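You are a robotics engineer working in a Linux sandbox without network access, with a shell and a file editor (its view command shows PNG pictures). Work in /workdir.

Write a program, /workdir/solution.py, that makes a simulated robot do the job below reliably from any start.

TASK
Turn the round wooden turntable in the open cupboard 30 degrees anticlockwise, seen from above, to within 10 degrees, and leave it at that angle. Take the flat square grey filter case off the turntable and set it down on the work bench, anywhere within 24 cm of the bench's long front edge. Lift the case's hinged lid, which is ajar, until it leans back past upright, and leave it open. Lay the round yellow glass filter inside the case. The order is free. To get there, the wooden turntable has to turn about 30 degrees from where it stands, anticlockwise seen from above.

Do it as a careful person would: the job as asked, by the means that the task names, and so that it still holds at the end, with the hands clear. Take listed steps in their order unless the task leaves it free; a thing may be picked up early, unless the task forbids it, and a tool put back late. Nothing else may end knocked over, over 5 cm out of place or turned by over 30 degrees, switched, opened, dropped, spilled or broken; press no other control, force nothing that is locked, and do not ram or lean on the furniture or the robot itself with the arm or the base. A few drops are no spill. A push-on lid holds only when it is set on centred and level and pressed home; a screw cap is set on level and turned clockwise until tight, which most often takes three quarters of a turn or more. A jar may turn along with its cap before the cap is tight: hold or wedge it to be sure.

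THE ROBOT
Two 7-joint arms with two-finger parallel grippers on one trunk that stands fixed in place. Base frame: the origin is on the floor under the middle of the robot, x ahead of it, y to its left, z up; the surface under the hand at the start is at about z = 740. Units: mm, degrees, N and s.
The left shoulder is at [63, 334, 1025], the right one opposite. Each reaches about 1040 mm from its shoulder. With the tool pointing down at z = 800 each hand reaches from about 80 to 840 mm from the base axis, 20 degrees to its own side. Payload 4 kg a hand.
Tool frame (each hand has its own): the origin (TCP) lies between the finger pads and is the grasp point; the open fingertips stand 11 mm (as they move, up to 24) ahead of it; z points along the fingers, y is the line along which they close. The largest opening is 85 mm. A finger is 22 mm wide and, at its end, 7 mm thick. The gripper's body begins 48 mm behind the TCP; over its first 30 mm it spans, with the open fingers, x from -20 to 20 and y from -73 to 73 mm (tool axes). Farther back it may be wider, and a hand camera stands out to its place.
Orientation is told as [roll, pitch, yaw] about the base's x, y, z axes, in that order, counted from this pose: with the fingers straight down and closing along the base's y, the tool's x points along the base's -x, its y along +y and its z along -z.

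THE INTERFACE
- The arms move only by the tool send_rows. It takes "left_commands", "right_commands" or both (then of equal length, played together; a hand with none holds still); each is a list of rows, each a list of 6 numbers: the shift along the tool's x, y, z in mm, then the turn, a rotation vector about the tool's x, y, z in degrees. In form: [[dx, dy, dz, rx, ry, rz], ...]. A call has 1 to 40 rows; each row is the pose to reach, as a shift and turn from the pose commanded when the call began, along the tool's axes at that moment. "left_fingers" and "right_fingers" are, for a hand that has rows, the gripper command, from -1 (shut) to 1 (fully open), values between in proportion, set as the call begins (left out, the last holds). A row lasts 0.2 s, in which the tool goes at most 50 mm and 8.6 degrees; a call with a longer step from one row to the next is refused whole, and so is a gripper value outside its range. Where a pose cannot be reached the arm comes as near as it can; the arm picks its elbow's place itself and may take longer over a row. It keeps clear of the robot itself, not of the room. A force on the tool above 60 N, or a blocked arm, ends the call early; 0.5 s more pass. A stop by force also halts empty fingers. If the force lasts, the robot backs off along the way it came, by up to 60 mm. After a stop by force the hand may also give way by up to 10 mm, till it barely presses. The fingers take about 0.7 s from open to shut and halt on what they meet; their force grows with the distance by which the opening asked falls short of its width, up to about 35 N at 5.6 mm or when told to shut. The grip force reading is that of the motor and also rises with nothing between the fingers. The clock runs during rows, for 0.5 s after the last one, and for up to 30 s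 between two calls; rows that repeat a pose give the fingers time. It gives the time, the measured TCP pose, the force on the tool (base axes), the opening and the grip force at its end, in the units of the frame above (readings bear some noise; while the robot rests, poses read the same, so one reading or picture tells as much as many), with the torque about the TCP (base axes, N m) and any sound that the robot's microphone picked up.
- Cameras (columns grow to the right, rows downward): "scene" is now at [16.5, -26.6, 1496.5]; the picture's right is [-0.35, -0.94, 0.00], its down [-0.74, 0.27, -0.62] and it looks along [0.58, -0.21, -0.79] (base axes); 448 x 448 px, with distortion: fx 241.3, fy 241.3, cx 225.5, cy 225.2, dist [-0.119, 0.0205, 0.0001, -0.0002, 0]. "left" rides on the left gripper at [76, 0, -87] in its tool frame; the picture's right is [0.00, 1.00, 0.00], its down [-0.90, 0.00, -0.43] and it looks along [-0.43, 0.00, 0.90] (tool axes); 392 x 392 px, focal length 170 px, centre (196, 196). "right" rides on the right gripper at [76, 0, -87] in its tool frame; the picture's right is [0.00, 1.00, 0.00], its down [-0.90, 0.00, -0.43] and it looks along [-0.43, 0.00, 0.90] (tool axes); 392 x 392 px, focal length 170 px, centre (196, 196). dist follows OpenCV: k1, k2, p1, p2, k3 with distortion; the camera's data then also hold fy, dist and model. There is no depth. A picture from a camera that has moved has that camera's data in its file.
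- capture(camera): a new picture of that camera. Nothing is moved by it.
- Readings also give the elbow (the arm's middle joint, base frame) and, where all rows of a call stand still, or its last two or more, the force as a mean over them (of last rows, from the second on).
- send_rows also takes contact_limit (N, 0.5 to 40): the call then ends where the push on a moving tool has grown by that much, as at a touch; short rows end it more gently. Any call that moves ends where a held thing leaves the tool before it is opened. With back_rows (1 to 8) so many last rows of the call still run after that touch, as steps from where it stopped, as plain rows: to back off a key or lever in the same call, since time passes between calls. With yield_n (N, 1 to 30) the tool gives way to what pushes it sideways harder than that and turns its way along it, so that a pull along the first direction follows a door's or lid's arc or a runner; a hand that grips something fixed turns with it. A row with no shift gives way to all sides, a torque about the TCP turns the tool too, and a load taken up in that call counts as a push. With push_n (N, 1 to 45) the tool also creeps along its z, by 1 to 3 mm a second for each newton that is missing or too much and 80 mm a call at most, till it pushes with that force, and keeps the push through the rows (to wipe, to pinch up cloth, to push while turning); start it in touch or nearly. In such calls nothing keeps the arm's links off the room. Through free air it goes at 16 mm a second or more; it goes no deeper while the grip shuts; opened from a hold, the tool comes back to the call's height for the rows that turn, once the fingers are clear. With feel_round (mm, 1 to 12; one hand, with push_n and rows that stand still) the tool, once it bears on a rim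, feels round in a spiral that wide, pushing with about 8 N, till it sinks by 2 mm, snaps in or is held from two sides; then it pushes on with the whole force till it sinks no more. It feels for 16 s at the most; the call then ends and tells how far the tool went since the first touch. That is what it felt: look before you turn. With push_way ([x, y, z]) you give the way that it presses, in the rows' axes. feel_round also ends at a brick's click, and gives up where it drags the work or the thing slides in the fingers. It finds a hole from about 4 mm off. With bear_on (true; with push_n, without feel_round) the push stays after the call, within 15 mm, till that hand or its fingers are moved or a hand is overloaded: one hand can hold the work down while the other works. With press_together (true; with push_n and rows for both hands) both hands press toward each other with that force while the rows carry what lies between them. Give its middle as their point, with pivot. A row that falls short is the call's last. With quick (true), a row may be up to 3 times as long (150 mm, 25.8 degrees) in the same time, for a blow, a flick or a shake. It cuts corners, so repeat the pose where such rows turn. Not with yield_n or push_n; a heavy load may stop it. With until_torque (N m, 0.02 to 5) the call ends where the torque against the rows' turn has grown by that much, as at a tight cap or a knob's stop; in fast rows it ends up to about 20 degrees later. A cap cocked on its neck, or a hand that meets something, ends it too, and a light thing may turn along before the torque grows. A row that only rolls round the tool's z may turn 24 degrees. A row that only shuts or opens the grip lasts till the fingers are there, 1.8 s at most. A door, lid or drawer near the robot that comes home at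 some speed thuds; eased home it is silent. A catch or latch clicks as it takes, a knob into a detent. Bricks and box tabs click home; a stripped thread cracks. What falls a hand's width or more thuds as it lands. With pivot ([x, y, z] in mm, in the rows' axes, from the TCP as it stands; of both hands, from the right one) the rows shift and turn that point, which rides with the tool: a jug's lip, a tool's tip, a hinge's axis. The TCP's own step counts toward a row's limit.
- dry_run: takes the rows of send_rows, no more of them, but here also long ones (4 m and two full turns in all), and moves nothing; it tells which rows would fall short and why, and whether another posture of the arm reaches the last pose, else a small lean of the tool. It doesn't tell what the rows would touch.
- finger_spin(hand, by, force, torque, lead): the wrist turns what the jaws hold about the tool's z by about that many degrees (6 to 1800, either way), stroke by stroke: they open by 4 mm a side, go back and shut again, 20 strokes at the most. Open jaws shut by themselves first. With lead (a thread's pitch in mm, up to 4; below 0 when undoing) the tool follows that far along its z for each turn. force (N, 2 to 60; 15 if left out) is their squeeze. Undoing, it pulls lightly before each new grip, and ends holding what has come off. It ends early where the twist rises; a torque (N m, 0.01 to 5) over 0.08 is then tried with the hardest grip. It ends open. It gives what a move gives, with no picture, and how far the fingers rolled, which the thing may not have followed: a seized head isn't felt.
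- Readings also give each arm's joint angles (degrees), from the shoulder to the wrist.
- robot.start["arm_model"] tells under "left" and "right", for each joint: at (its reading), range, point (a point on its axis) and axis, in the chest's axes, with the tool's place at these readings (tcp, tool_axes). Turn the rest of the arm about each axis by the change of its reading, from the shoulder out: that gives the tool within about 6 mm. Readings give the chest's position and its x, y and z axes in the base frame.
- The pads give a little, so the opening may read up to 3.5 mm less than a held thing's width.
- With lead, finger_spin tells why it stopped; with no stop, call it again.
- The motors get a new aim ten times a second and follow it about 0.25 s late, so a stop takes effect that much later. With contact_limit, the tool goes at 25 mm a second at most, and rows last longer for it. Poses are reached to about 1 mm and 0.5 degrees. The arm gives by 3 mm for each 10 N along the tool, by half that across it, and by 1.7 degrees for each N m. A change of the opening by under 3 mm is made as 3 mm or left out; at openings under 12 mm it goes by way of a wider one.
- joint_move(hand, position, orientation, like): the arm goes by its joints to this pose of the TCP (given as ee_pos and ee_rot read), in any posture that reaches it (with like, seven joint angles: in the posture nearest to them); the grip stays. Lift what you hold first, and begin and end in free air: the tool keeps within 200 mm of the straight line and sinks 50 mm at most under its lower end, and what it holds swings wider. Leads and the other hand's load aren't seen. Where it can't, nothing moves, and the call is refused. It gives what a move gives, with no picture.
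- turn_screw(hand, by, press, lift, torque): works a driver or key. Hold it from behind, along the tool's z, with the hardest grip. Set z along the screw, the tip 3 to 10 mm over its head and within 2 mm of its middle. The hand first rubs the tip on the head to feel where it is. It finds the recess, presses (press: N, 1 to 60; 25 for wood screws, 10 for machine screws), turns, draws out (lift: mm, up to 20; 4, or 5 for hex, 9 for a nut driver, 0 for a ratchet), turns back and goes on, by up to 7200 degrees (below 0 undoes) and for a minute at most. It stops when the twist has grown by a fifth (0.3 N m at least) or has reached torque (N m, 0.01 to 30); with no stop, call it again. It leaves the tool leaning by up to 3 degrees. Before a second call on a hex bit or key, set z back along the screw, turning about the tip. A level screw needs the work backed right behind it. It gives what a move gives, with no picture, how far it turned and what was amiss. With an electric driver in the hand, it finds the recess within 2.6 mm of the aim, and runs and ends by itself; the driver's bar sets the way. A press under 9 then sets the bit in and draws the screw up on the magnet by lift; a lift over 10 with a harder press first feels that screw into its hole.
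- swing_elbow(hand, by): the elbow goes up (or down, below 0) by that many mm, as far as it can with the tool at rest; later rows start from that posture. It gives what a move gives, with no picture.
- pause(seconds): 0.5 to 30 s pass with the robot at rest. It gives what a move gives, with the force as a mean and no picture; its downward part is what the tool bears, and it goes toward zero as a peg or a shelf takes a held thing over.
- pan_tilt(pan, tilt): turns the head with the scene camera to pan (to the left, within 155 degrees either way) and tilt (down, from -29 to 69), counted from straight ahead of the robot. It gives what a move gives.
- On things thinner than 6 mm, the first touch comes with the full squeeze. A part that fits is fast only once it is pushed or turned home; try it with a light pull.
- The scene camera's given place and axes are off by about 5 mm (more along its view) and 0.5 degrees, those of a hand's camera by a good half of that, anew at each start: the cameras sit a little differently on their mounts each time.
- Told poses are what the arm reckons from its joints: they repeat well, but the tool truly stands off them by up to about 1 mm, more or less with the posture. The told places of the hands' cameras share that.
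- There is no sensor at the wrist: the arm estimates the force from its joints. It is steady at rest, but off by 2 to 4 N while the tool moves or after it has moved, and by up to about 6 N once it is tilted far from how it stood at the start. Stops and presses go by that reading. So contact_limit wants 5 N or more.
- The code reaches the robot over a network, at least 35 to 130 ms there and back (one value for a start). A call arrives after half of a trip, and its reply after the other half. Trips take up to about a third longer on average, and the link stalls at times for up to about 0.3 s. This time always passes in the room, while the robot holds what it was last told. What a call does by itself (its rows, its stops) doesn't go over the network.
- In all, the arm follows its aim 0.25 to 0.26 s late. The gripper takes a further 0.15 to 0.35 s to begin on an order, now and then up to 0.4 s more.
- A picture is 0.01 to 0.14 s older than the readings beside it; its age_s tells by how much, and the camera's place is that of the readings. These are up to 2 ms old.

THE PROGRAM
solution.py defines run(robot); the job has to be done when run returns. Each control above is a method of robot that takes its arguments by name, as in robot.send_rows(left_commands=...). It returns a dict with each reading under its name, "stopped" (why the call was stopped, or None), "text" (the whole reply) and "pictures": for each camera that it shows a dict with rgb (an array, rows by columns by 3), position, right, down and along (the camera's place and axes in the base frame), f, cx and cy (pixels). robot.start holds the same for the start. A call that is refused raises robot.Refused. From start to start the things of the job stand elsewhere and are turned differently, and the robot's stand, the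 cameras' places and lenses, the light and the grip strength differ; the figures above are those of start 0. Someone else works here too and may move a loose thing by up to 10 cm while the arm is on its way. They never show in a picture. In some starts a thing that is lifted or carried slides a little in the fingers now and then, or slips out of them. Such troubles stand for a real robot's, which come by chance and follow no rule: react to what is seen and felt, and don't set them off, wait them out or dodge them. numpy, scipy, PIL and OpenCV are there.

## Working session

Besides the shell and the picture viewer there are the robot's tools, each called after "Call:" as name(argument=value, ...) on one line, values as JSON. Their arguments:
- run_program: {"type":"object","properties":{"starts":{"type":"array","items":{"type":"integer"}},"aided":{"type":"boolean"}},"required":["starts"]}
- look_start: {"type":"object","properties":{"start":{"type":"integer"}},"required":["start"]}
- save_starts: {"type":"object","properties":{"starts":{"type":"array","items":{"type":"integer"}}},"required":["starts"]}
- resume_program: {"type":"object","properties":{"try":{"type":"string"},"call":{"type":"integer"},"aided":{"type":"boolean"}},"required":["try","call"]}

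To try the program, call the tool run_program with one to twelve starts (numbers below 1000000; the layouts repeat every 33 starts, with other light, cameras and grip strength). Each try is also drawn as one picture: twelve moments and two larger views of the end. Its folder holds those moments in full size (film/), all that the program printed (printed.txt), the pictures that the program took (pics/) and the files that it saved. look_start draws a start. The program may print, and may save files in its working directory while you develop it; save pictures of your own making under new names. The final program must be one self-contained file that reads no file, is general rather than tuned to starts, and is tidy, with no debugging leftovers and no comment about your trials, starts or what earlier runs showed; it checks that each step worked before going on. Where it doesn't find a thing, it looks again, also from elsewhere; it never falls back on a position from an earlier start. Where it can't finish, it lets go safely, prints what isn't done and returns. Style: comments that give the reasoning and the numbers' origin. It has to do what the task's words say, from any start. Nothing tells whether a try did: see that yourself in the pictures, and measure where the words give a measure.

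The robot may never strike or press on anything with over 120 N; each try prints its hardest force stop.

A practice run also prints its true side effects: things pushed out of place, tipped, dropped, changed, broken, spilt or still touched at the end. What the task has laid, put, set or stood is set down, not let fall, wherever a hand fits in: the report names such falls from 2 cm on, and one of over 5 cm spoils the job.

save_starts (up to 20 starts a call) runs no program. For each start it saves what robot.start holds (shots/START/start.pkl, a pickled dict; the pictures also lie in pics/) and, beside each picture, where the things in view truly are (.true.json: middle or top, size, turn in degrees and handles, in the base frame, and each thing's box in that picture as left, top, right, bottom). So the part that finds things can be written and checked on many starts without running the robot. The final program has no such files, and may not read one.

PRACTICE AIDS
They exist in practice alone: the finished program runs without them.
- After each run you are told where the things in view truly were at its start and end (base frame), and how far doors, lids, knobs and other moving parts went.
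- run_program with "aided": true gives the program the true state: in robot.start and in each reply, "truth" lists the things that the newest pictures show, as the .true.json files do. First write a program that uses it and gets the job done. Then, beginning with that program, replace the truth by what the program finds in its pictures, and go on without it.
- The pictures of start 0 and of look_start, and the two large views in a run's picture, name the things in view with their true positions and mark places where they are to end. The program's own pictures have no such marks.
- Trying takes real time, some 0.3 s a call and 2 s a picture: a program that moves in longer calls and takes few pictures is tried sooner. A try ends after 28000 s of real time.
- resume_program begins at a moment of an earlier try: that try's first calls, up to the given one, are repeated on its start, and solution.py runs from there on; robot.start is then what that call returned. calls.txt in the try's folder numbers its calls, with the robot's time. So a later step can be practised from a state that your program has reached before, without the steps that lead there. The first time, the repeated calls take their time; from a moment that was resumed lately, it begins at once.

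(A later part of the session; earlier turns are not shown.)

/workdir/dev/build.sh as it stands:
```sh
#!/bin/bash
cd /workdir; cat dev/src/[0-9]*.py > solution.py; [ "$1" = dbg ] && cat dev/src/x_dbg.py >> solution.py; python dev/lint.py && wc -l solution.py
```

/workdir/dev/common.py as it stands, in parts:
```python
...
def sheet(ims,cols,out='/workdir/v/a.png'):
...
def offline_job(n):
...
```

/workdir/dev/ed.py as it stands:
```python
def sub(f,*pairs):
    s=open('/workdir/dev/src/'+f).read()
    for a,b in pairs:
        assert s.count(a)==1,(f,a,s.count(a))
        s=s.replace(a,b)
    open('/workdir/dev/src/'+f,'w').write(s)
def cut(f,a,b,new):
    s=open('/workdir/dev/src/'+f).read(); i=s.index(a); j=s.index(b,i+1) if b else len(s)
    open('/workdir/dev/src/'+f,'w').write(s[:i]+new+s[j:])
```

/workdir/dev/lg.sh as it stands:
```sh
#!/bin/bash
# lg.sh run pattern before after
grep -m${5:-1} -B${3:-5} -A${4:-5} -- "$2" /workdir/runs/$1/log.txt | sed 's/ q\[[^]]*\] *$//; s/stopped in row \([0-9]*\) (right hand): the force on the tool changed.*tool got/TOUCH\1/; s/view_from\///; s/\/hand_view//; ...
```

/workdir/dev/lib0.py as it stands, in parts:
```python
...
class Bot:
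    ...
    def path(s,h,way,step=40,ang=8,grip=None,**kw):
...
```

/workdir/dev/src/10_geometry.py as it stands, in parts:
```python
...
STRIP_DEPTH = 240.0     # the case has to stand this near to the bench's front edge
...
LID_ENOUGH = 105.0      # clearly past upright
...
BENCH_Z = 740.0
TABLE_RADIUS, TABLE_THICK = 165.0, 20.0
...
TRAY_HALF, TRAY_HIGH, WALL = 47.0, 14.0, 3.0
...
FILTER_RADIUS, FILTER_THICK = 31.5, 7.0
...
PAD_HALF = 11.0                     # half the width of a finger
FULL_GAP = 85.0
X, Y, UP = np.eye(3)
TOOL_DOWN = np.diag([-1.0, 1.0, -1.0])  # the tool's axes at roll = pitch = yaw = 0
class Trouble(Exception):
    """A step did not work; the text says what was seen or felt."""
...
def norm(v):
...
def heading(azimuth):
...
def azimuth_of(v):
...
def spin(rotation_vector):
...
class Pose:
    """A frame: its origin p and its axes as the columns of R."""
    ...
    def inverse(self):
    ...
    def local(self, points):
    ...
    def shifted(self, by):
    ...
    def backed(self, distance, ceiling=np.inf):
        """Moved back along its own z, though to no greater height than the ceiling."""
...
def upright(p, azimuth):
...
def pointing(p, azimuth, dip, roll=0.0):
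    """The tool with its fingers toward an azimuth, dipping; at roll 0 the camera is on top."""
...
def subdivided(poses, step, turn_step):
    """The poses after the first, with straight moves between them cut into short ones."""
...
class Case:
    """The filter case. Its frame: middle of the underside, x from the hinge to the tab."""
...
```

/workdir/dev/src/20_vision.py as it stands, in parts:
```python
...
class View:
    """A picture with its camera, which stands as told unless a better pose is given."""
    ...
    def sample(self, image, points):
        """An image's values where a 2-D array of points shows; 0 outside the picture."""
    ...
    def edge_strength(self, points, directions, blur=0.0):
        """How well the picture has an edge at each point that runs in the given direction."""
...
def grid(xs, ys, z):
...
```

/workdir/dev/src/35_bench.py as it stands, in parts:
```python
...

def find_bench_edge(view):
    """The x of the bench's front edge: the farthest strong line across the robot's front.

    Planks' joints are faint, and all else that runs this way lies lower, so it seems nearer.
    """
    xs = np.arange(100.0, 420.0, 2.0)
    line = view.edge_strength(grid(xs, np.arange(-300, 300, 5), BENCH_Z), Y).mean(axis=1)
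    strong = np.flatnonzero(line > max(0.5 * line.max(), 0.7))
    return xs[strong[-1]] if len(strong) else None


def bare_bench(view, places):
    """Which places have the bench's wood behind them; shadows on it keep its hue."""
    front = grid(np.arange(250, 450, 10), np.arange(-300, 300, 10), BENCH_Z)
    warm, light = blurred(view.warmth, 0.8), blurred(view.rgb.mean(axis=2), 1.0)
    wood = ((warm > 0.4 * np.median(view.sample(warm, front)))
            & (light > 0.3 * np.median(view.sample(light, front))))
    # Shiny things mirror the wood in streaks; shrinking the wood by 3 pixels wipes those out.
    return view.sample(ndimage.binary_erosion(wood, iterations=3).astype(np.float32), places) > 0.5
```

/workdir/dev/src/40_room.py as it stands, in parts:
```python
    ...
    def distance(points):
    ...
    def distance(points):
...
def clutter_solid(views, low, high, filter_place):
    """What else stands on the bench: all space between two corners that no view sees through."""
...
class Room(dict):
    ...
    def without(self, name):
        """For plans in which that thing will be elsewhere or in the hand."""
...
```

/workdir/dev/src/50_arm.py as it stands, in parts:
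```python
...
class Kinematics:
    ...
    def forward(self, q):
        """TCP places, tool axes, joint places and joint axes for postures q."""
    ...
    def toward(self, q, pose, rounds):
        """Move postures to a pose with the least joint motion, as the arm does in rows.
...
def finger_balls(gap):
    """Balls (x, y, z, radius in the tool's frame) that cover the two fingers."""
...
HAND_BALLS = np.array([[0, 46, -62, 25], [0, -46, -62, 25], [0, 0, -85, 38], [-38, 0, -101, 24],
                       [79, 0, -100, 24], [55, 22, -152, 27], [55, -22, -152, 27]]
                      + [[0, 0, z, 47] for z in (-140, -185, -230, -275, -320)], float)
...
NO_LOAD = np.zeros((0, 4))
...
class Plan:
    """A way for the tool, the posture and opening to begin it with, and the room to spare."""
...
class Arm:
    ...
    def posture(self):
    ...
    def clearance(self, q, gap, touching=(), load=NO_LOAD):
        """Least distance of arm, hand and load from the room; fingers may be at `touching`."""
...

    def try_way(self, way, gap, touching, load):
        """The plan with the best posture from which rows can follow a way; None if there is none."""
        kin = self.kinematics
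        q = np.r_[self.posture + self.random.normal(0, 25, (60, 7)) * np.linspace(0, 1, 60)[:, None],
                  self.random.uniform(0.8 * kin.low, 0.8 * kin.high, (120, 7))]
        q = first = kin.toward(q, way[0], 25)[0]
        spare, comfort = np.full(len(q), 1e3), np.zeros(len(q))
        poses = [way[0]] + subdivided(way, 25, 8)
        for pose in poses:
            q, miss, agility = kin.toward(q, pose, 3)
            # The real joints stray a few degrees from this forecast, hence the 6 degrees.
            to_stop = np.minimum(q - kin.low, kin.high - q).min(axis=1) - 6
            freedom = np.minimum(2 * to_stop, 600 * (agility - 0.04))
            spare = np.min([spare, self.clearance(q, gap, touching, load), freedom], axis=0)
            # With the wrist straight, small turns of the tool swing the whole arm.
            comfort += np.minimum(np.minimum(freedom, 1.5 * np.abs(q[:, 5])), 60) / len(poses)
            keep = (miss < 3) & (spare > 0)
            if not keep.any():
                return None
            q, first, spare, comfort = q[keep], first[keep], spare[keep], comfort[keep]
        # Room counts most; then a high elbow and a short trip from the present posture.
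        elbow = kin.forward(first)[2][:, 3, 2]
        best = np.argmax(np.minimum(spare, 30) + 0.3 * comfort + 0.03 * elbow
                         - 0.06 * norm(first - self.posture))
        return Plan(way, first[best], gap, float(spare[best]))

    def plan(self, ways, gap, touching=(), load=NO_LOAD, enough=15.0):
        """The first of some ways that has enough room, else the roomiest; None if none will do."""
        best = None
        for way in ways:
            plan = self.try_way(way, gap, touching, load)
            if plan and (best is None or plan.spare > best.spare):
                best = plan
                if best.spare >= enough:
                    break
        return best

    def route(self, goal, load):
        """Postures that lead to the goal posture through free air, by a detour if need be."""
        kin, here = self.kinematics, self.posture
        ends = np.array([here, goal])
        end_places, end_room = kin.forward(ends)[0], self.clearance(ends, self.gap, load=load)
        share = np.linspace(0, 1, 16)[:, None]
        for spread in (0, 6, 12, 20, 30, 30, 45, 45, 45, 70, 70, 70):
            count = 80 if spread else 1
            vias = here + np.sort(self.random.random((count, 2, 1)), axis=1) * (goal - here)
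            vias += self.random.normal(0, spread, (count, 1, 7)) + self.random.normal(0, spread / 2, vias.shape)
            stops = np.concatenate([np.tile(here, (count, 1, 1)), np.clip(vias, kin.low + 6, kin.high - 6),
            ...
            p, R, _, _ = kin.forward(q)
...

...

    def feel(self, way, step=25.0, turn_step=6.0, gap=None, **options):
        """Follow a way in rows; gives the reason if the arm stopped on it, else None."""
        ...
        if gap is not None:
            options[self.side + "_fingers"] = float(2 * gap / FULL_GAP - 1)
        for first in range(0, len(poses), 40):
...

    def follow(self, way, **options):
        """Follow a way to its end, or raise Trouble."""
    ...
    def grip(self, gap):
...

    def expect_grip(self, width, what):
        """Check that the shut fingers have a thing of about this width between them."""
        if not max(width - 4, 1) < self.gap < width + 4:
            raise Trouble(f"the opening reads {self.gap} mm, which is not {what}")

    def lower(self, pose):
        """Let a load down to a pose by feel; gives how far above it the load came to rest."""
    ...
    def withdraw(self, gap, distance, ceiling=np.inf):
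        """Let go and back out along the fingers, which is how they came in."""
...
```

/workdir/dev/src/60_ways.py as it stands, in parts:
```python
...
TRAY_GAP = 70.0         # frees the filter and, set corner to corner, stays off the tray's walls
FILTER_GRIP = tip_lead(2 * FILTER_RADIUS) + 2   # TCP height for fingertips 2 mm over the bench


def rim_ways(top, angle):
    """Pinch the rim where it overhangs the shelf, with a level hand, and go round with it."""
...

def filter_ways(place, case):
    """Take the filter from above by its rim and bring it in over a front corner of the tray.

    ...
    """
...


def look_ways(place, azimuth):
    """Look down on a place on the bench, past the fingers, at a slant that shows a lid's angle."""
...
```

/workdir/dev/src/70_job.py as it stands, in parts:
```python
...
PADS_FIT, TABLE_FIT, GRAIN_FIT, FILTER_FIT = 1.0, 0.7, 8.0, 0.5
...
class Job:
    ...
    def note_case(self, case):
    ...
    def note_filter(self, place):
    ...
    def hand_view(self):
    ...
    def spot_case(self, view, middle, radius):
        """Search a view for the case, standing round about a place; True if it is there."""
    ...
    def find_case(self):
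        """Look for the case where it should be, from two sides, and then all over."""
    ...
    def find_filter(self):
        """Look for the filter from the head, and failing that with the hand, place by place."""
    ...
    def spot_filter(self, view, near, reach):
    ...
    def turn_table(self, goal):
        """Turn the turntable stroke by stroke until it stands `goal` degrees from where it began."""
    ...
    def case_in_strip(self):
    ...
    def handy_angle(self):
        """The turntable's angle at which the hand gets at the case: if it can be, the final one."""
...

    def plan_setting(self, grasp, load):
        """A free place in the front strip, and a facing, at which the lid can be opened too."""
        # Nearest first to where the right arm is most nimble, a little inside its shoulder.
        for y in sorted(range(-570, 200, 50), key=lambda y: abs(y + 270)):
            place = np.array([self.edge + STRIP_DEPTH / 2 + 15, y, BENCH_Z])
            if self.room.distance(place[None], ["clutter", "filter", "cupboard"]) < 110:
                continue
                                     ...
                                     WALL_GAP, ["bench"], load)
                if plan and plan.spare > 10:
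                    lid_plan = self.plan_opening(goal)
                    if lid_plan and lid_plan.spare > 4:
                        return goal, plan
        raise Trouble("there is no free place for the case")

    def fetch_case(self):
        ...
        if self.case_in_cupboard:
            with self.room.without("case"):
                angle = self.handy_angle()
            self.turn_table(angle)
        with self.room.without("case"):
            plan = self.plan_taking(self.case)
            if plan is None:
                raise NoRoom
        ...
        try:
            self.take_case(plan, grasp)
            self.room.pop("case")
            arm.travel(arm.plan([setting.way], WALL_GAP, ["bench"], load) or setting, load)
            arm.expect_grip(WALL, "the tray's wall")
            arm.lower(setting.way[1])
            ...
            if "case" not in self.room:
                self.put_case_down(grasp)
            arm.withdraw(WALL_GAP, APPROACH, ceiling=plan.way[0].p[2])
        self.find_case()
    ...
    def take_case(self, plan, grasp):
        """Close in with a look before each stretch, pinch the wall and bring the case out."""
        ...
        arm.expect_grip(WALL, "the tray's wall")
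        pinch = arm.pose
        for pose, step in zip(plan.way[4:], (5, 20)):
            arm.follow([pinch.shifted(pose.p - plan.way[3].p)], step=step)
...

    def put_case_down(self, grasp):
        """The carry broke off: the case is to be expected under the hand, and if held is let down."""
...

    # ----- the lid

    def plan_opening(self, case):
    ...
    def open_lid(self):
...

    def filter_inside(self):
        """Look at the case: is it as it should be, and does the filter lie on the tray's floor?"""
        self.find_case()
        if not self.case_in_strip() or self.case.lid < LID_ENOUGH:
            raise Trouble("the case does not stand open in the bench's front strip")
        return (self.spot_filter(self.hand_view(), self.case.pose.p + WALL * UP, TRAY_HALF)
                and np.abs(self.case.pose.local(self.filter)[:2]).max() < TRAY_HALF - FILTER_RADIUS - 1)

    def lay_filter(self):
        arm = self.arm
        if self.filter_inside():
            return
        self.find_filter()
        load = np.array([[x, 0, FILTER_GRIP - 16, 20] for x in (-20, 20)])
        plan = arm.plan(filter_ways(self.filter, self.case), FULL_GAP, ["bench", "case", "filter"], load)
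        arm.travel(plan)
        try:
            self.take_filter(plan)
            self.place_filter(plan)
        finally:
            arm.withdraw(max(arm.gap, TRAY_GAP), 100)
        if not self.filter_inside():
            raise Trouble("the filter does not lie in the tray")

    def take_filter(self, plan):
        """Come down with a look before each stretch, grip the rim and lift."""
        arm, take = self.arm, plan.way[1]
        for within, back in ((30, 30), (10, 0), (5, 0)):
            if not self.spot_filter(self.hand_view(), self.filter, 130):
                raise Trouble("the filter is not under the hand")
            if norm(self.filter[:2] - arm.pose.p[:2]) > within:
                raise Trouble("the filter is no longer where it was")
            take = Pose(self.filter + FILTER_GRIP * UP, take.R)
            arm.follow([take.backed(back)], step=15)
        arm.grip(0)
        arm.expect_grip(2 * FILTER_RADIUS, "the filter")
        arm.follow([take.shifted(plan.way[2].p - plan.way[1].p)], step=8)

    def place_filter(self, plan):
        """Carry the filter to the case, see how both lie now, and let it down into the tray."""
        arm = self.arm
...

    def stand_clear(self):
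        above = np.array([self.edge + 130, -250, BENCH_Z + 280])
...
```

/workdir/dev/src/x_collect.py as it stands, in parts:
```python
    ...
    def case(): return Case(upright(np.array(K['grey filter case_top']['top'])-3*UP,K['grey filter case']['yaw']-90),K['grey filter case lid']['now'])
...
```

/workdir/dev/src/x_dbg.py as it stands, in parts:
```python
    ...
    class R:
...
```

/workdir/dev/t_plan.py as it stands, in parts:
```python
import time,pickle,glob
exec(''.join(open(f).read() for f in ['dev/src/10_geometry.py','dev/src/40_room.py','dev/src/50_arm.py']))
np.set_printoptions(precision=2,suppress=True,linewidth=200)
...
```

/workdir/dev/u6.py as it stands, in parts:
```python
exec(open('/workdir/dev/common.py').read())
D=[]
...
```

```bash
cd /workdir && cat >> dev/common.py <<'E'
def pic_file(path):
    import json
    d=json.load(open(path+'.json')); d=d.get('camera',d); d['rgb']=np.array(Image.open(path+'.png').convert('RGB')); return d
E
cat runs/018_start48/pics/000_left.json | cut -c1-400; cat > dev/u7.py <<'E'
exec(open('/workdir/dev/common.py').read())
j=offline_job(15); j.edge=181
views=[View(pic_file('runs/018_start48/pics/'+n)) for n in ('000_left','000_right','004_right')]
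for place in ([317.7,81.3,740],):
    j.room['clutter']=[clutter_solid(views,np.array([j.edge+15,-650,744]),np.array([740,450,890]),np.array(place))]
j.note_filter(np.array([320.3,80.7,740])); j.note_case(Case(upright([313.9,-320.3,740],150.8),116))
G=grid(np.arange(200,700,16),np.arange(300,-300,-12),0)
H=np.zeros(G.shape[:2],int)
for k,z in enumerate(range(745,890,16)): H[j.room.distance(G+z*UP,['clutter'])<2]=k+1
for r,x in list(zip(H,G[:,0,0]))[::-1]: print(int(x),''.join('.123456789X'[v] for v in r))
load = np.array([[x, 0, FILTER_GRIP - 16, 20] for x in (-20, 20)])
for way in list(filter_ways(j.filter,j.case)):
    P=[way[0]]+subdivided(way,25,8)
    c={n:min((j.room.distance(p.place(HAND_BALLS[:,:3]),[n])-HAND_BALLS[:,3]).min() for p in P) for n in j.room}
    n=min(c,key=c.get); print(round(azimuth_of(way[1].R[:,0])),round(azimuth_of(way[4].R[:,0])),n,round(c[n]),j.arm.try_way(way,85,["bench", "case", "filter"],load) is not None,end=' | ')
E
python dev/u7.py
```

```text
{"position": [292.2, 74.4, 1295.5], "right": [0.0, 1.0, -0.001], "down": [0.9029, 0.0004, 0.4299], "along": [0.4299, -0.0009, -0.9029], "f": 170.5, "cx": 196.0, "cy": 196.0, "age_s": 0.025}
696 .....11231........................................
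680 .....123443.......................................
664 .....2334553......................................
648 .....3344565...........1111.......................
632 ......345666...........34232......................
616 .......4566............556543.....................
600 ......................36777653....................
584 ......................67888764....................
568 .....................1789XX874....................
552 ................114...79XXX98.....................
536 3...............24663...XXXX......................
520 4...............467885.......2443.................
504 4...............678999X......5665.................
488 ................589XXXX.....56776.................
472 .................9XXXXX.....56775.................
456 .................9XXXXX......66...................
440 ..................................................
424 ..................................................
408 ..................................................
392 ..................................................
376 ..................................................
360 ..................................................
344 ..................................................
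328 ..................................................
312 ..................................................
296 ..................................................
280 ..................................................
264 ..................................................
248 ..................................................
232 ..................................................
216 ..................................................
200 ..................................................
-74 -74 case 15 False | 16 16 case 15 False | -29 -74 case 15 False | 61 16 case 15 False | -119 -74 case 15 False | -29 16 case 15 False | 16 -74 case 15 False | 106 16 case 15 False | -164 -74 case 15 False | -74 16 case 15 False | -74 -74 case 15 False | 16 16 case 15 False | -29 -74 case 15 False | 61 16 case 15 False | -119 -74 case 15 False | -29 16 case 15 False | 16 -74 case 15 False | 106 16 case 15 False | -164 -74 case 15 False | -74 16 case 15 False | 
```

```bash
cd /workdir && cat > dev/u7.py <<'E'
exec(open('/workdir/dev/common.py').read())
j=offline_job(15); kin=j.arm.kinematics
print(kin.points[0])
for x in (240,260,280,300,320,340,360,380):
    print(x,[int(kin.toward(j.arm.posture[None],pointing([x,y,765],0,90),40)[0][0,3]) for y in range(-570,100,50)])
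print(list(range(-570,100,50)))
import json
L=[]
for n in range(33):
    j=offline_job(n); L.append((n,int(j.edge),int(j.top[1]+190),j.filter[:2].astype(int).tolist(),j.arm.kinematics.points[0][:2].round().astype(int).tolist()))
print(L)
for n in ('000_left','000_right','004_right'):
    view=View(pic_file('runs/018_start48/pics/'+n)); xs = np.arange(150.0, 220.0, 2.0)
    print(n,view.edge_strength(grid(xs, np.arange(-300, 300, 5), BENCH_Z), Y).mean(axis=1).round(1))
E
python dev/u7.py | sed 's/  */ /g'; for r in runs/017*; do grep find_bench_edge $r/log.txt | awk '{printf "%s ",$3}'; echo -n '| '; done
```

```text
[ 59.9 -330. 896.6]
240 [134, 141, 145, 145, 145, 145, 145, 145, 142, 136, 129, 121, 113, 104]
260 [132, 138, 144, 145, 145, 145, 145, 145, 140, 134, 127, 119, 111, 102]
280 [130, 136, 141, 145, 145, 145, 145, 142, 137, 131, 124, 117, 109, 100]
300 [127, 133, 138, 142, 144, 145, 141, 138, 134, 128, 122, 115, 107, 98]
320 [125, 130, 135, 139, 141, 141, 138, 135, 131, 126, 119, 112, 105, 96]
340 [122, 127, 132, 135, 137, 138, 134, 132, 128, 123, 117, 110, 102, 94]
360 [119, 124, 129, 132, 134, 134, 131, 128, 125, 120, 114, 107, 100, 91]
380 [116, 121, 125, 128, 130, 131, 127, 125, 121, 117, 111, 104, 97, 89]
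[-570, -520, -470, -420, -370, -320, -270, -220, -170, -120, -70, -20, 30, 80]
[(0, 190, 0, [250, 65], [60, -330]), (1, 240, -50, [300, 59], [60, -330]), (2, 190, 50, [234, 153], [60, -330]), (3, 240, 0, [336, 115], [60, -330]), (4, 240, -50, [414, 63], [60, -330]), (5, 190, 0, [313, 110], [60, -330]), (6, 190, 0, [286, 96], [60, -330]), (7, 190, -50, [346, 39], [60, -330]), (8, 190, 0, [260, 101], [60, -330]), (9, 190, 50, [285, 156], [60, -330]), (10, 190, 50, [252, 169], [60, -330]), (11, 190, -50, [282, 70], [60, -330]), (12, 240, -50, [374, 47], [60, -330]), (13, 190, 0, [249, 101], [60, -330]), (14, 190, 0, [327, 82], [60, -330]), (15, 190, 0, [321, 82], [60, -330]), (16, 190, 0, [360, 55], [60, -330]), (17, 190, -50, [226, 29], [60, -330]), (18, 190, 50, [259, 146], [60, -330]), (19, 190, 50, [271, 144], [60, -330]), (20, 190, 0, [373, 120], [60, -330]), (21, 240, 0, [342, 70], [60, -330]), (22, 190, 50, [374, 85], [60, -330]), (23, 190, 0, [221, 22], [60, -330]), (24, 240, 0, [347, 80], [60, -330]), (25, 190, -50, [371, 10], [60, -330]), (26, 240, 0, [330, 106], [60, -330]), (27, 240, 50, [369, 167], [60, -330]), (28, 190, 0, [351, 114], [60, -330]), (29, 190, -50, [356, 53], [60, -330]), (30, 190, 0, [268, 68], [60, -330]), (31, 240, 0, [405, 62], [60, -330]), (32, 190, 0, [360, 64], [60, -330])]
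000_left [-0.1 0.1 0.5 1.1 1.3 0.8 0.2 0.2 0.5 1.4 2.1 1.6 0.7 0.2 -0. 0.2 0.7 1. 1. 0.5 0.3 0.1 -0. -0. -0. 0. 0. 0. -0. 0. 0. 0. 0. -0. 0. ]
000_right [-0. -0. -0. 0.1 0.2 0.6 0.7 0.7 1. 1.6 2. 1.5 0.8 0.1 -0. -0. 0.1 0.4 1. 1.4 1.2 0.7 0.2 0. -0. -0. -0. -0. -0. -0.1 -0.1 -0.1 -0.1 -0. -0. ]
004_right [-0. -0. -0. -0. -0. -0. 0. 0.2 0.3 0.4 0.3 0.1 0.1 0.2 0.3 0.3 0.2 0. -0. 0. 0.2 0.4 0.5 0.4 0.2 0.1 0. -0. -0. -0. -0. -0. -0.1 -0.1 -0.1]
188.00 184.00 None | 196.00 188.00 None | 190.00 186.00 186.00 | 192.00 198.00 194.00 | 172.00 190.00 None | 194.00 190.00 190.00 | 192.00 194.00 190.00 | 188.00 192.00 None | 190.00 192.00 None | 188.00 196.00 None | 
```

```bash
cd /workdir && cat > dev/u7.py <<'E'
exec(open('/workdir/dev/common.py').read())
import json,re
edge={n:offline_job(n).edge for n in range(33)}
S=[(f[:-4],int(re.search(r'shots/(\d+)',f).group(1))) for f in glob.glob('shots/*/pics/000_[lr]*.png')]+[(f[:-4],int(re.search(r'start(\d+)',f).group(1))%33) for f in glob.glob('runs/01[5-8]*/pics/00[04]_[lr]*.png')]
rows=[]
for f,n in S:
    view=View(pic_file(f)); xs = np.arange(100.0, 420.0, 2.0)
    line=view.edge_strength(grid(xs, np.arange(-300, 300, 5), BENCH_Z), Y).mean(axis=1)
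    near=np.abs(xs-edge[n])<9
    peaks=np.flatnonzero((line>0.45)&(line==ndimage.maximum_filter1d(line,7)))
    rows.append((line[near].max(),line[xs>edge[n]+14].max(),xs[peaks[-1]]-edge[n] if len(peaks) else np.nan,'004' in f))
rows=np.array(rows)
for k in (0,1):
    r=rows[rows[:,3]==k]; print(len(r),'true',np.sort(r[:,0])[:10],'false',np.sort(r[:,1])[-10:],'err',np.unique(r[:,2],return_counts=True))
E
python dev/u7.py | sed 's/  */ /g'
```

```text
102 true [1.01 1.01 1.37 1.43 1.43 1.52 1.73 1.74 1.74 1.75] false [0.73 0.73 0.74 0.75 0.75 0.76 0.76 0.78 0.85 0.98] err (array([ -4., -2., 0., 4., 6., 30., 32., 34., 36., 38., 40., 42., 44., 46., 78., 118., 120., 122., 124.]), array([ 1, 5, 4, 1, 1, 1, 4, 15, 7, 27, 13, 9, 5, 1, 1, 1, 1, 4, 1]))
18 true [0.4 0.45 0.47 0.5 0.51 0.53 0.59 0.61 0.66 0.73] false [0.21 0.22 0.25 0.25 0.26 0.26 0.28 0.28 0.42 0.43] err (array([-6., -4., -2., 0., 2., 4., nan]), array([2, 1, 3, 2, 5, 4, 1]))
```

```bash
cd /workdir && cat >> dev/u7.py <<'E'
order=[i for i in np.argsort(rows[:,0]-rows[:,1]) if not rows[i,3]]
ims=[]
for i in order[:5]+[int(np.argmax(rows[:,1])),order[-1]]+[i for i in range(len(S)) if rows[i,3]][:1]:
    f,n=S[i]; view=View(pic_file(f)); G=grid(np.arange(edge[n]+70,edge[n]-70,-1.),np.arange(300,-300,-1.),740)
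    im=Image.fromarray(view.sample(view.rgb,G).astype(np.uint8)); ImageDraw.Draw(im).text((2,2),f+str(rows[i,:2]),fill=(0,255,255)); ims.append(im)
sheet(ims,2)
E
python dev/u7.py >/dev/null
```

```text
(no output)
```

View /workdir/v/a.png

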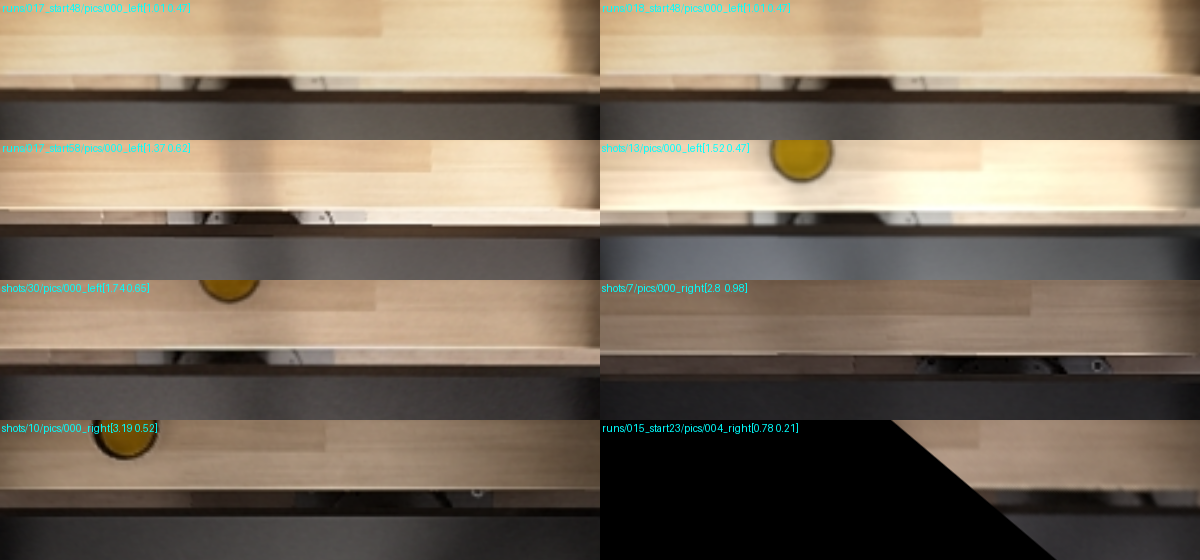

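```bash
cd /workdir && cat > dev/u7.py <<'E'
exec(open('/workdir/dev/common.py').read())
import json,re
edge={n:240 if n in (1,3,4,12,21,24,26,27,31) else 190 for n in range(33)}
S=[(f[:-4],int(re.search(r'shots/(\d+)',f).group(1))) for f in glob.glob('shots/*/pics/000_[lr]*.png')]+[(f[:-4],int(re.search(r'start(\d+)',f).group(1))%33) for f in glob.glob('runs/0[1-9][0-9]*/pics/000_[lr]*.png')]
rows=[]
for f,n in S:
    view=View(pic_file(f)); xs = np.arange(100.0, 420.0, 2.0); G=grid(xs, np.arange(-300, 300, 5), BENCH_Z)
    line=view.edge_strength(G, Y).mean(axis=1)
    light=np.log(view.rgb.mean(axis=2)+5)
    d=view.sample(light,G+4*X)-view.sample(light,G-4*X)
    near=np.abs(xs-edge[n])<9; r=[]
    for l in (np.clip(d,0,0.6).mean(axis=1),np.percentile(d,88,axis=1),line*np.percentile(d,88,axis=1)):
        r+=[l[near].max(),l[xs>edge[n]+14].max()]
    peaks=np.flatnonzero((l>0.3)&(l==ndimage.maximum_filter1d(l,7)))
    rows.append(r+[xs[peaks[-1]]-edge[n] if len(peaks) else np.nan])
r=np.unique(np.array(rows),axis=0); print(len(r))
for k in (0,2,4): print('true',np.sort(r[:,k])[:8],'false',np.sort(r[:,k+1])[-8:])
print(np.unique(r[:,6],return_counts=True))
E
python dev/u7.py | sed 's/  */ /g'
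```

```text
109
true [0.23 0.23 0.26 0.26 0.27 0.32 0.35 0.36] false [0.08 0.08 0.09 0.09 0.09 0.09 0.1 0.1 ]
true [1.04 1.04 1.34 1.35 1.36 1.36 1.39 1.39] false [0.15 0.15 0.15 0.15 0.15 0.16 0.17 0.17]
true [1.05 1.05 1.7 1.95 1.95 2.11 2.53 2.53] false [0.07 0.07 0.07 0.07 0.07 0.07 0.07 0.08]
(array([-8., -6., -4., -2., 0., 2., 4., 6.]), array([ 1, 12, 16, 27, 29, 13, 7, 4]))
```

```bash
cd /workdir && cp -r dev/src dev/src_018 && python - <<'E'
import sys; sys.path.insert(0,'dev')
from ed import *
cut('35_bench.py','def find_bench_edge','def bare_bench','''def find_bench_edge(view):
    """The x of the bench's front edge: the farthest line across the front with dark beyond it.

    The floor may be as light as the bench, but the robot's dark base lies behind at least an
    eighth of the edge. So the edge scores over 1, and joints between planks under 0.1.
    """
    xs = np.arange(100.0, 420.0, 2.0)
    places, light = grid(xs, np.arange(-300, 300, 5), BENCH_Z), np.log(view.rgb.mean(axis=2) + 5)
    drop = view.sample(light, places + 4 * X) - view.sample(light, places - 4 * X)
    line = view.edge_strength(places, Y).mean(axis=1) * np.percentile(drop, 88, axis=1)
    peaks = xs[(line > 0.3) & (line == ndimage.maximum_filter1d(line, 7))]
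    return peaks[-1] if len(peaks) else None


''')
cut('50_arm.py','    def try_way','    def plan(','''    def forecast(self, q, way, gap, touching, load):
        """Those of some postures from which rows can follow a way, with their room and comfort."""
        kin, first = self.kinematics, q
        spare, comfort = np.full(len(q), 1e3), np.zeros(len(q))
        poses = [way[0]] + subdivided(way, 25, 8)
        for pose in poses:
            if not len(q):
                break
            q, miss, agility = kin.toward(q, pose, 3)
            # The real joints stray a few degrees from this forecast, hence the 6 degrees.
            to_stop = np.minimum(q - kin.low, kin.high - q).min(axis=1) - 6
            freedom = np.minimum(2 * to_stop, 600 * (agility - 0.04))
            spare = np.min([spare, self.clearance(q, gap, touching, load), freedom], axis=0)
            # With the wrist straight, small turns of the tool swing the whole arm.
            comfort += np.minimum(np.minimum(freedom, 1.5 * np.abs(q[:, 5])), 60) / len(poses)
            keep = (miss < 3) & (spare > 0)
            q, first, spare, comfort = q[keep], first[keep], spare[keep], comfort[keep]
        return first, spare, comfort

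    def can_follow(self, way, touching, load):
        """Whether rows can follow a way from the present posture."""
        return len(self.forecast(self.posture[None], [self.pose, *way], self.gap, touching, load)[0]) > 0

    def try_way(self, way, gap, touching, load):
        """The plan with the best posture for a way; None if there is none."""
        kin = self.kinematics
        q = np.r_[self.posture + self.random.normal(0, 25, (60, 7)) * np.linspace(0, 1, 60)[:, None],
                  self.random.uniform(0.8 * kin.low, 0.8 * kin.high, (180, 7))]
        q = kin.toward(q, way[0], 25)[0]
        # The shoulder bent the other way gives the same shapes of the arm, after a long swing.
        q, spare, comfort = self.forecast(q[q[:, 1] > 0], way, gap, touching, load)
        if not len(q):
            return None
        # Room counts most; then a high elbow and a short trip from the present posture.
        elbow = kin.forward(q)[2][:, 3, 2]
        best = np.argmax(np.minimum(spare, 30) + 0.3 * comfort + 0.03 * elbow - 0.06 * norm(q - self.posture))
        return Plan(way, q[best], gap, float(spare[best]))

''')
cut('50_arm.py','    def route','    def feel','''    def route(self, goal, load, straight):
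        """Postures that lead to the goal posture through free air, by a detour if need be."""
        kin, here = self.kinematics, self.posture
        ends = np.array([here, goal])
        (end_places, end_axes, _, _), end_room = kin.forward(ends), self.clearance(ends, self.gap, load=load)
        share = np.linspace(0, 1, 16)[:, None]
        for spread in straight * [0, 6] + [12, 20, 20, 30, 30, 30, 45, 45, 45, 45, 70, 70]:
            count = 120 if spread else 1
            vias = here + np.sort(self.random.random((count, 2, 1)), axis=1) * (goal - here)
            vias += self.random.normal(0, spread, (count, 1, 7)) + self.random.normal(0, spread / 2, vias.shape)
            stops = np.concatenate([np.tile(here, (count, 1, 1)), np.clip(vias, kin.low + 6, kin.high - 6),
                                    np.tile(goal, (count, 1, 1))], axis=1)
            q = (stops[:, :-1, None] + share * np.diff(stops, axis=1)[:, :, None]).reshape(-1, 7)
            p, R, _, _ = kin.forward(q)
            # 30 mm of room is wanted, less only near an end that has less itself.
            wanted = np.minimum((end_room - 4 + 0.15 * norm(p[:, None] - end_places)).min(axis=1), 30)
            # The fingers must not tip upward: a load would turn over, and joint_move may refuse it.
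            downward = R[:, 2, 2] < max(end_axes[0, 2, 2], 0) + 0.08
            free = (downward & (self.clearance(q, self.gap, load=load) >= wanted)).reshape(count, -1).all(axis=1)
            if free.any():
                # The shortest for the tool, which also should tip as little as it can.
                track = np.c_[p, 300 * R[:, 2]].reshape(count, -1, 6)
                length = np.where(free, norm(np.diff(track, axis=1)).sum(axis=1), np.inf)
                return list(stops[length.argmin(), 1:]) if spread else [goal]
        raise NoRoom

    # ----- moving

    def travel(self, plan, load=NO_LOAD):
        """Go through free air to the beginning of a plan; an empty hand takes the plan's opening."""
        if plan is None:
            raise NoRoom
        if not len(load) and abs(self.gap - plan.gap) > 1.5:
            self.grip(plan.gap)
        for straight in (True, False, False, False):    # after a leg that failed, go another way
            stops, postures = self.route(plan.posture, load, straight), []
            for a, b in zip([self.posture] + stops, stops):
                # Legs of 50 degrees keep the real way close to the one that was checked.
                postures += list(np.linspace(a, b, int(np.abs(b - a).max() / 50) + 2)[1:])
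            places, axes, _, _ = self.kinematics.forward(np.array(postures))
            if all(map(self.joint_move, [*map(Pose, places[:-1], axes), plan.way[0]], postures)):
                return
        raise NoRoom

    def joint_move(self, pose, like):
        """One leg by the joints; False if it is refused or ends in quite another posture."""
        turn = pose.R @ TOOL_DOWN
        yaw = azimuth_of(turn[:, 0])
        rest = spin(-yaw * UP) @ turn   # taken apart by hand, so that a level tool is no special case
        angles = [*np.degrees([np.arctan2(-rest[1, 2], rest[1, 1]), np.arctan2(-rest[2, 0], rest[0, 0])]), yaw]
        try:
            self.reading = self.robot.joint_move(hand=self.side, position=pose.p.tolist(),
                                                 orientation=[float(a) for a in angles], like=like.tolist())
        except self.robot.Refused:
            return False
        if self.reading["stopped"]:
            raise Trouble(self.reading["stopped"])
        return np.abs(self.posture - like).max() < 25

''')
sub('50_arm.py',('float(2 * gap / FULL_GAP - 1)','float(min(2 * gap / FULL_GAP - 1, 1))'),
('''    def expect_grip(self, width, what):
        """Check that the shut fingers have a thing of about this width between them."""
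        if not max(width - 4, 1) < self.gap < width + 4:
''','''    def holds(self, width):
        """Whether the shut fingers have a thing of this width between them; the pads give 3.5 mm."""
        return max(width - 4, 1) < self.gap < width + 4

    def expect_grip(self, width, what):
        if not self.holds(width):
'''))
E
grep -n "def fetch_case" -A3 dev/src/70_job.py; for r in runs/017_start{33,35,47,50,53,55,58,65}; do echo $r; grep -v '^  \[\|^PIC' $r/log.txt | cut -c1-150; done
```

```text
243:    def fetch_case(self):
244-        arm = self.arm
245-        self.find_case()
246-        if self.case_in_strip():
runs/017_start33
Done: turntable at 30 degrees, lid at 118 degrees.
runs/017_start35
Done: turntable at 29 degrees, lid at 120 degrees.
runs/017_start47
Done: turntable at 29 degrees, lid at 118 degrees.
runs/017_start50
laying the filter in the case: 1.0023529411764707 is not a number from -1 to 1
Done: turntable at 30 degrees, lid at 119 degrees.
runs/017_start53
Done: turntable at 30 degrees, lid at 117 degrees.
runs/017_start55
Done: turntable at 28 degrees, lid at 121 degrees.
runs/017_start58
Done: turntable at 30 degrees, lid at 123 degrees.
runs/017_start65
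Done: turntable at 28 degrees, lid at 116 degrees.
```

```bash
cd /workdir && grep -h -A2 'place_filter/hand_view' runs/01[678]*/log.txt | grep -v '^PIC\|^--' | awk '{printf "%s ",$NF}'; echo; dev/lg.sh 017_start50 'not a number' 9 0
python - <<'E'
import sys; sys.path.insert(0,'dev')
from ed import *
cut('60_ways.py','def filter_ways','def look_ways','''def tray_ways(case, high):
    """Bring the filter in over a front corner of the tray, at some height over the bench.

    The fingers stand toward the tray's corners, where there is room to open them, and the
    camera leads, so that it sees the whole tray past the filter before the last stretch.
    """
    for azimuth in (case.facing + 135, case.facing - 135):
        over = pointing(case.pose.p + (FILTER_GRIP + high) * UP, azimuth, 90)
        yield [over.shifted(-75 * heading(azimuth)), over, over.backed(WALL - high), over.backed(100)]


def filter_ways(place, case):
    """Take the filter from above by its rim, in a posture that also leads into the tray."""
    for high, twist in itertools.product(CARRY_HEIGHTS, (0, 45, -45, 90, -90)):
        for way in tray_ways(case, high):
            take = Pose(place + FILTER_GRIP * UP, spin(twist * UP) @ way[0].R)
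            yield [take.backed(100), take, take.backed(high), *way]


''')
sub('60_ways.py',('''2 mm over the bench
''','''2 mm over the bench
FILTER_LOAD = np.array([[x, 0, FILTER_GRIP - 16, 20] for x in (-20, 20)])   # as in finger_balls
CARRY_HEIGHTS = (30.0, 170.0)   # the filter goes just over the tray's wall, or else over everything
'''))
sub('70_job.py',
('''    def plan_setting(self, grasp, load):
        """A free place in the front strip, and a facing, at which the lid can be opened too."""
        # Nearest first to where the right arm is most nimble, a little inside its shoulder.
        for y in sorted(range(-570, 200, 50), key=lambda y: abs(y + 270)):
            place = np.array([self.edge + STRIP_DEPTH / 2 + 15, y, BENCH_Z])
''','''    def workable(self, case, spare):
        """Whether the arm can reach into a case that stands so, and open it, with room to spare."""
        plans = [self.arm.plan(tray_ways(case, CARRY_HEIGHTS[0]), TRAY_GAP, ["bench", "filter"], enough=spare)]
        if plans[0] and case.lid < LID_ENOUGH:
            plans.append(self.plan_opening(case))
        return all(plan and plan.spare >= spare for plan in plans)

    def plan_setting(self, grasp, load):
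        """A free place in the front strip, and a facing, at which the rest of the job can be done."""
        # The arm is most nimble a little inside its shoulder. Deep in the strip the elbow stays
        # off its stop; 90 mm from the strip's far side even a corner of the case is 20 mm inside.
        for y in sorted(range(-560, 200, 30), key=lambda y: abs(y + 260)):
            place = np.array([self.edge + STRIP_DEPTH - 90, y, BENCH_Z])
'''),
('''                if plan and plan.spare > 10:
                    lid_plan = self.plan_opening(goal)
                    if lid_plan and lid_plan.spare > 4:
                        return goal, plan
''','''                if plan and plan.spare > 10 and self.workable(goal, 4):
                    return goal, plan
'''),
('''        if self.case_in_strip():
            return
        if self.case_in_cupboard:
            with self.room.without("case"):
                angle = self.handy_angle()
            self.turn_table(angle)
''','''        with self.room.without("case"):
            if self.case_in_strip() and self.workable(self.case, 0):
                return
            angle = self.handy_angle() if self.case_in_cupboard else self.turned
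        self.turn_table(angle)
'''),
('''            self.take_case(plan, grasp)
            self.room.pop("case")
''','''            self.take_case(plan, grasp)
'''),
('''                self.put_case_down(grasp)
''','''                self.break_off_carry(grasp, load)
'''),
('''        pinch = arm.pose
''','''        self.room.pop("case")
        pinch = arm.pose
'''))
cut('70_job.py','    def put_case_down','    # ----- the lid','''    def break_off_carry(self, grasp, load):
        """Set the case down if it is still held; either way it is to be looked for under the hand."""
        if self.arm.holds(WALL):
            self.put_down((self.arm.pose @ grasp.inverse()).p, load)
        held = self.arm.pose @ grasp.inverse()
        height = self.top[2] if norm((held.p - self.top)[:2]) < TABLE_RADIUS else BENCH_Z
        self.note_case(replace(self.case, pose=upright([*held.p[:2], height], azimuth_of(held.R[:, 0]))))

    def put_down(self, underside, load):
        """Let a load that cannot go where it should down on the nearest free spot of the bench."""
        arm = self.arm
        spots = grid(self.edge + np.arange(80, 500, 40), np.arange(-560, 300, 40), BENCH_Z).reshape(-1, 3)
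        spots = spots[self.room.distance(spots, set(self.room) - {"bench"}) > 90]
        for shift in sorted(spots - underside, key=norm):
            above = arm.pose.shifted(shift * [1, 1, 0])
            if arm.can_follow([above, arm.pose.shifted(shift)], ["bench", "turntable"], load):
                arm.feel([above])
                break
        arm.lower(arm.pose.shifted((BENCH_Z - underside[2]) * UP))

''')
sub('70_job.py',('''        self.find_case()
        if self.case.lid > LID_ENOUGH:
''','''        self.fetch_case()
        if self.case.lid > LID_ENOUGH:
'''))
cut('70_job.py','    def filter_inside','    def stand_clear','''    def filter_inside(self):
        """With the case seen standing open in its place: does the filter lie on the tray's floor?"""
        self.open_lid()
        return (self.spot_filter(self.hand_view(), self.case.pose.p + WALL * UP, TRAY_HALF)
                and np.abs(self.case.pose.local(self.filter)[:2]).max() < TRAY_HALF - FILTER_RADIUS - 1)

    def lay_filter(self):
        arm = self.arm
        if self.filter_inside():
            return
        self.find_filter()
        tips = finger_balls(FULL_GAP)[:, :3]
        ways = (way for way in filter_ways(self.filter, self.case)
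                if self.room.distance(way[1].place(tips), ["case"]).min() > PAD_HALF)
        plan = arm.plan(ways, FULL_GAP, ["bench", "case", "filter"], FILTER_LOAD, enough=8)
        arm.travel(plan)
        try:
            self.take_filter(plan.way[1])
            self.place_filter()
        except Trouble:
            if arm.holds(2 * FILTER_RADIUS):
                self.put_down(arm.pose.p - FILTER_GRIP * UP, FILTER_LOAD)
            raise
        finally:
            arm.withdraw(max(arm.gap, TRAY_GAP), 100)
        if not self.filter_inside():
            raise Trouble("the filter does not lie in the tray")

    def take_filter(self, take):
        """Come down with a look before each stretch, and grip the rim."""
        arm = self.arm
        for within, back in ((30, 30), (10, 0), (5, 0)):
            if not self.spot_filter(self.hand_view(), self.filter, 130):
                raise Trouble("the filter is not under the hand")
            if norm(self.filter[:2] - arm.pose.p[:2]) > within:
                raise Trouble("the filter is no longer where it was")
            take = Pose(self.filter + FILTER_GRIP * UP, take.R)
            arm.follow([take.backed(back)], step=5, contact_limit=10)
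        arm.grip(0)
        arm.expect_grip(2 * FILTER_RADIUS, "the filter")

    def carry_filter(self, heights):
        """Lift the filter and bring it in front of the tray; gives the pose over the tray."""
        arm = self.arm
        for way in itertools.chain(*(tray_ways(self.case, high) for high in heights)):
            lifted = arm.pose.backed(way[0].p[2] - arm.pose.p[2])
            if (arm.can_follow([lifted, *way], ["bench", "case", "filter"], FILTER_LOAD)
                    and all(self.room.distance(pose.p, ["case"]) > FILTER_RADIUS + 5
                            for pose in subdivided([lifted, way[0]], 10, 90))):
                arm.follow([lifted], step=8)
                arm.follow([way[0]], step=20)
                arm.expect_grip(2 * FILTER_RADIUS, "the filter")
                return way[1]
        raise NoRoom

    def place_filter(self):
        """Carry the filter to the case, see how both lie now, and let it down into the tray."""
        arm = self.arm
        for heights in (CARRY_HEIGHTS, *3 * [CARRY_HEIGHTS[::-1]]):     # from higher up more is in view
            over, expected = self.carry_filter(heights), self.case.pose.p
            view, under = self.hand_view(), arm.pose.p - FILTER_GRIP * UP
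            if not self.spot_case(view, expected, 120) or norm(self.case.pose.p - expected) > 10:
                continue
            held, fit = find_filter(view, under, 20)
            slid = held - under if fit > FILTER_FIT else 0
            down = Pose(self.case.pose.p + (WALL + FILTER_GRIP) * UP - slid, over.R)
            arm.follow([down.backed(over.p[2] - down.p[2]), down.backed(25)], step=20)
            if arm.lower(down) < (TRAY_HIGH - WALL) / 2:    # on the floor, not on a wall
                return
            arm.follow([down.backed(25)])
        raise Trouble("the filter cannot be brought into the tray")

''')
E
dev/build.sh dbg
```

```text
0.69 0.85 0.72 0.76 0.72 0.74 0.69 0.74 0.72 0.77 0.66 0.72 0.72 0.76 0.69 0.75 0.77 0.83 0.73 0.77 
PIC 14 find_filter/<genexpr>/views/head_views 
 [26] find_filter [233.3 35.3 740. ] 0.76 
 [31] plan Plan([233.3 35.3 860.1] z[ 0. 0. -1.] q[ 29. 39. -54. 109. -140. -53. -59.] sp4) 
 [31] travel t161.3 [233. 35.8 860.5] gap 85.1 F[1.5, -0.2, -3.7]
PIC 15 attempt/lay_filter/take_filter 
 [31] find_filter [227.3 30.3 740. ] 0.79 
 [31] feel t163.0 [227.3 29.4 789.4] gap 85.1 F[0.5, 0.3, 0.7]
PIC 16 attempt/lay_filter/take_filter 
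 [31] find_filter [288.3 39.3 740. ] 0.88 
laying the filter in the case: 1.0023529411764707 is not a number from -1 to 1
ATTR? pop
ATTR? get
1392 solution.py
```

```bash
cd /workdir && python - <<'E'
import sys; sys.path.insert(0,'dev')
from ed import *
sub('70_job.py',('''        """With the case seen standing open in its place: does the filter lie on the tray's floor?"""
        self.open_lid()
        return (self.spot_filter(''','''        """With the case in view: does it stand open in the strip, the filter on the tray's floor?"""
        return (self.case_in_strip() and self.case.lid > LID_ENOUGH
                and self.spot_filter('''),
('''        if self.filter_inside():
            return
''','''        self.open_lid()
        if self.filter_inside():
            return
'''),
('''        if not self.filter_inside():
            raise Trouble("the filter does not lie in the tray")''','''        self.find_case()
        if not self.filter_inside():
            raise Trouble("the case does not stand open in its place with the filter in it")'''))
E
dev/build.sh dbg; cat > dev/sum.sh <<'E'
#!/bin/bash
for r in /workdir/runs/$1_*; do echo "$(basename $r): JM $(grep -c ' JM ' $r/log.txt) refused $(grep -c REFUSED $r/log.txt) far $(grep -c FAR $r/log.txt) cpu $(grep -o '^  \[[0-9]\+\]' $r/log.txt | tail -1) maxdt $(grep -o 'dt [0-9.]*' $r/log.txt | cut -c4- | sort -n | tail -1)"; done
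E
chmod +x dev/sum.sh
```

```text
ATTR? pop
ATTR? get
1394 solution.py
```

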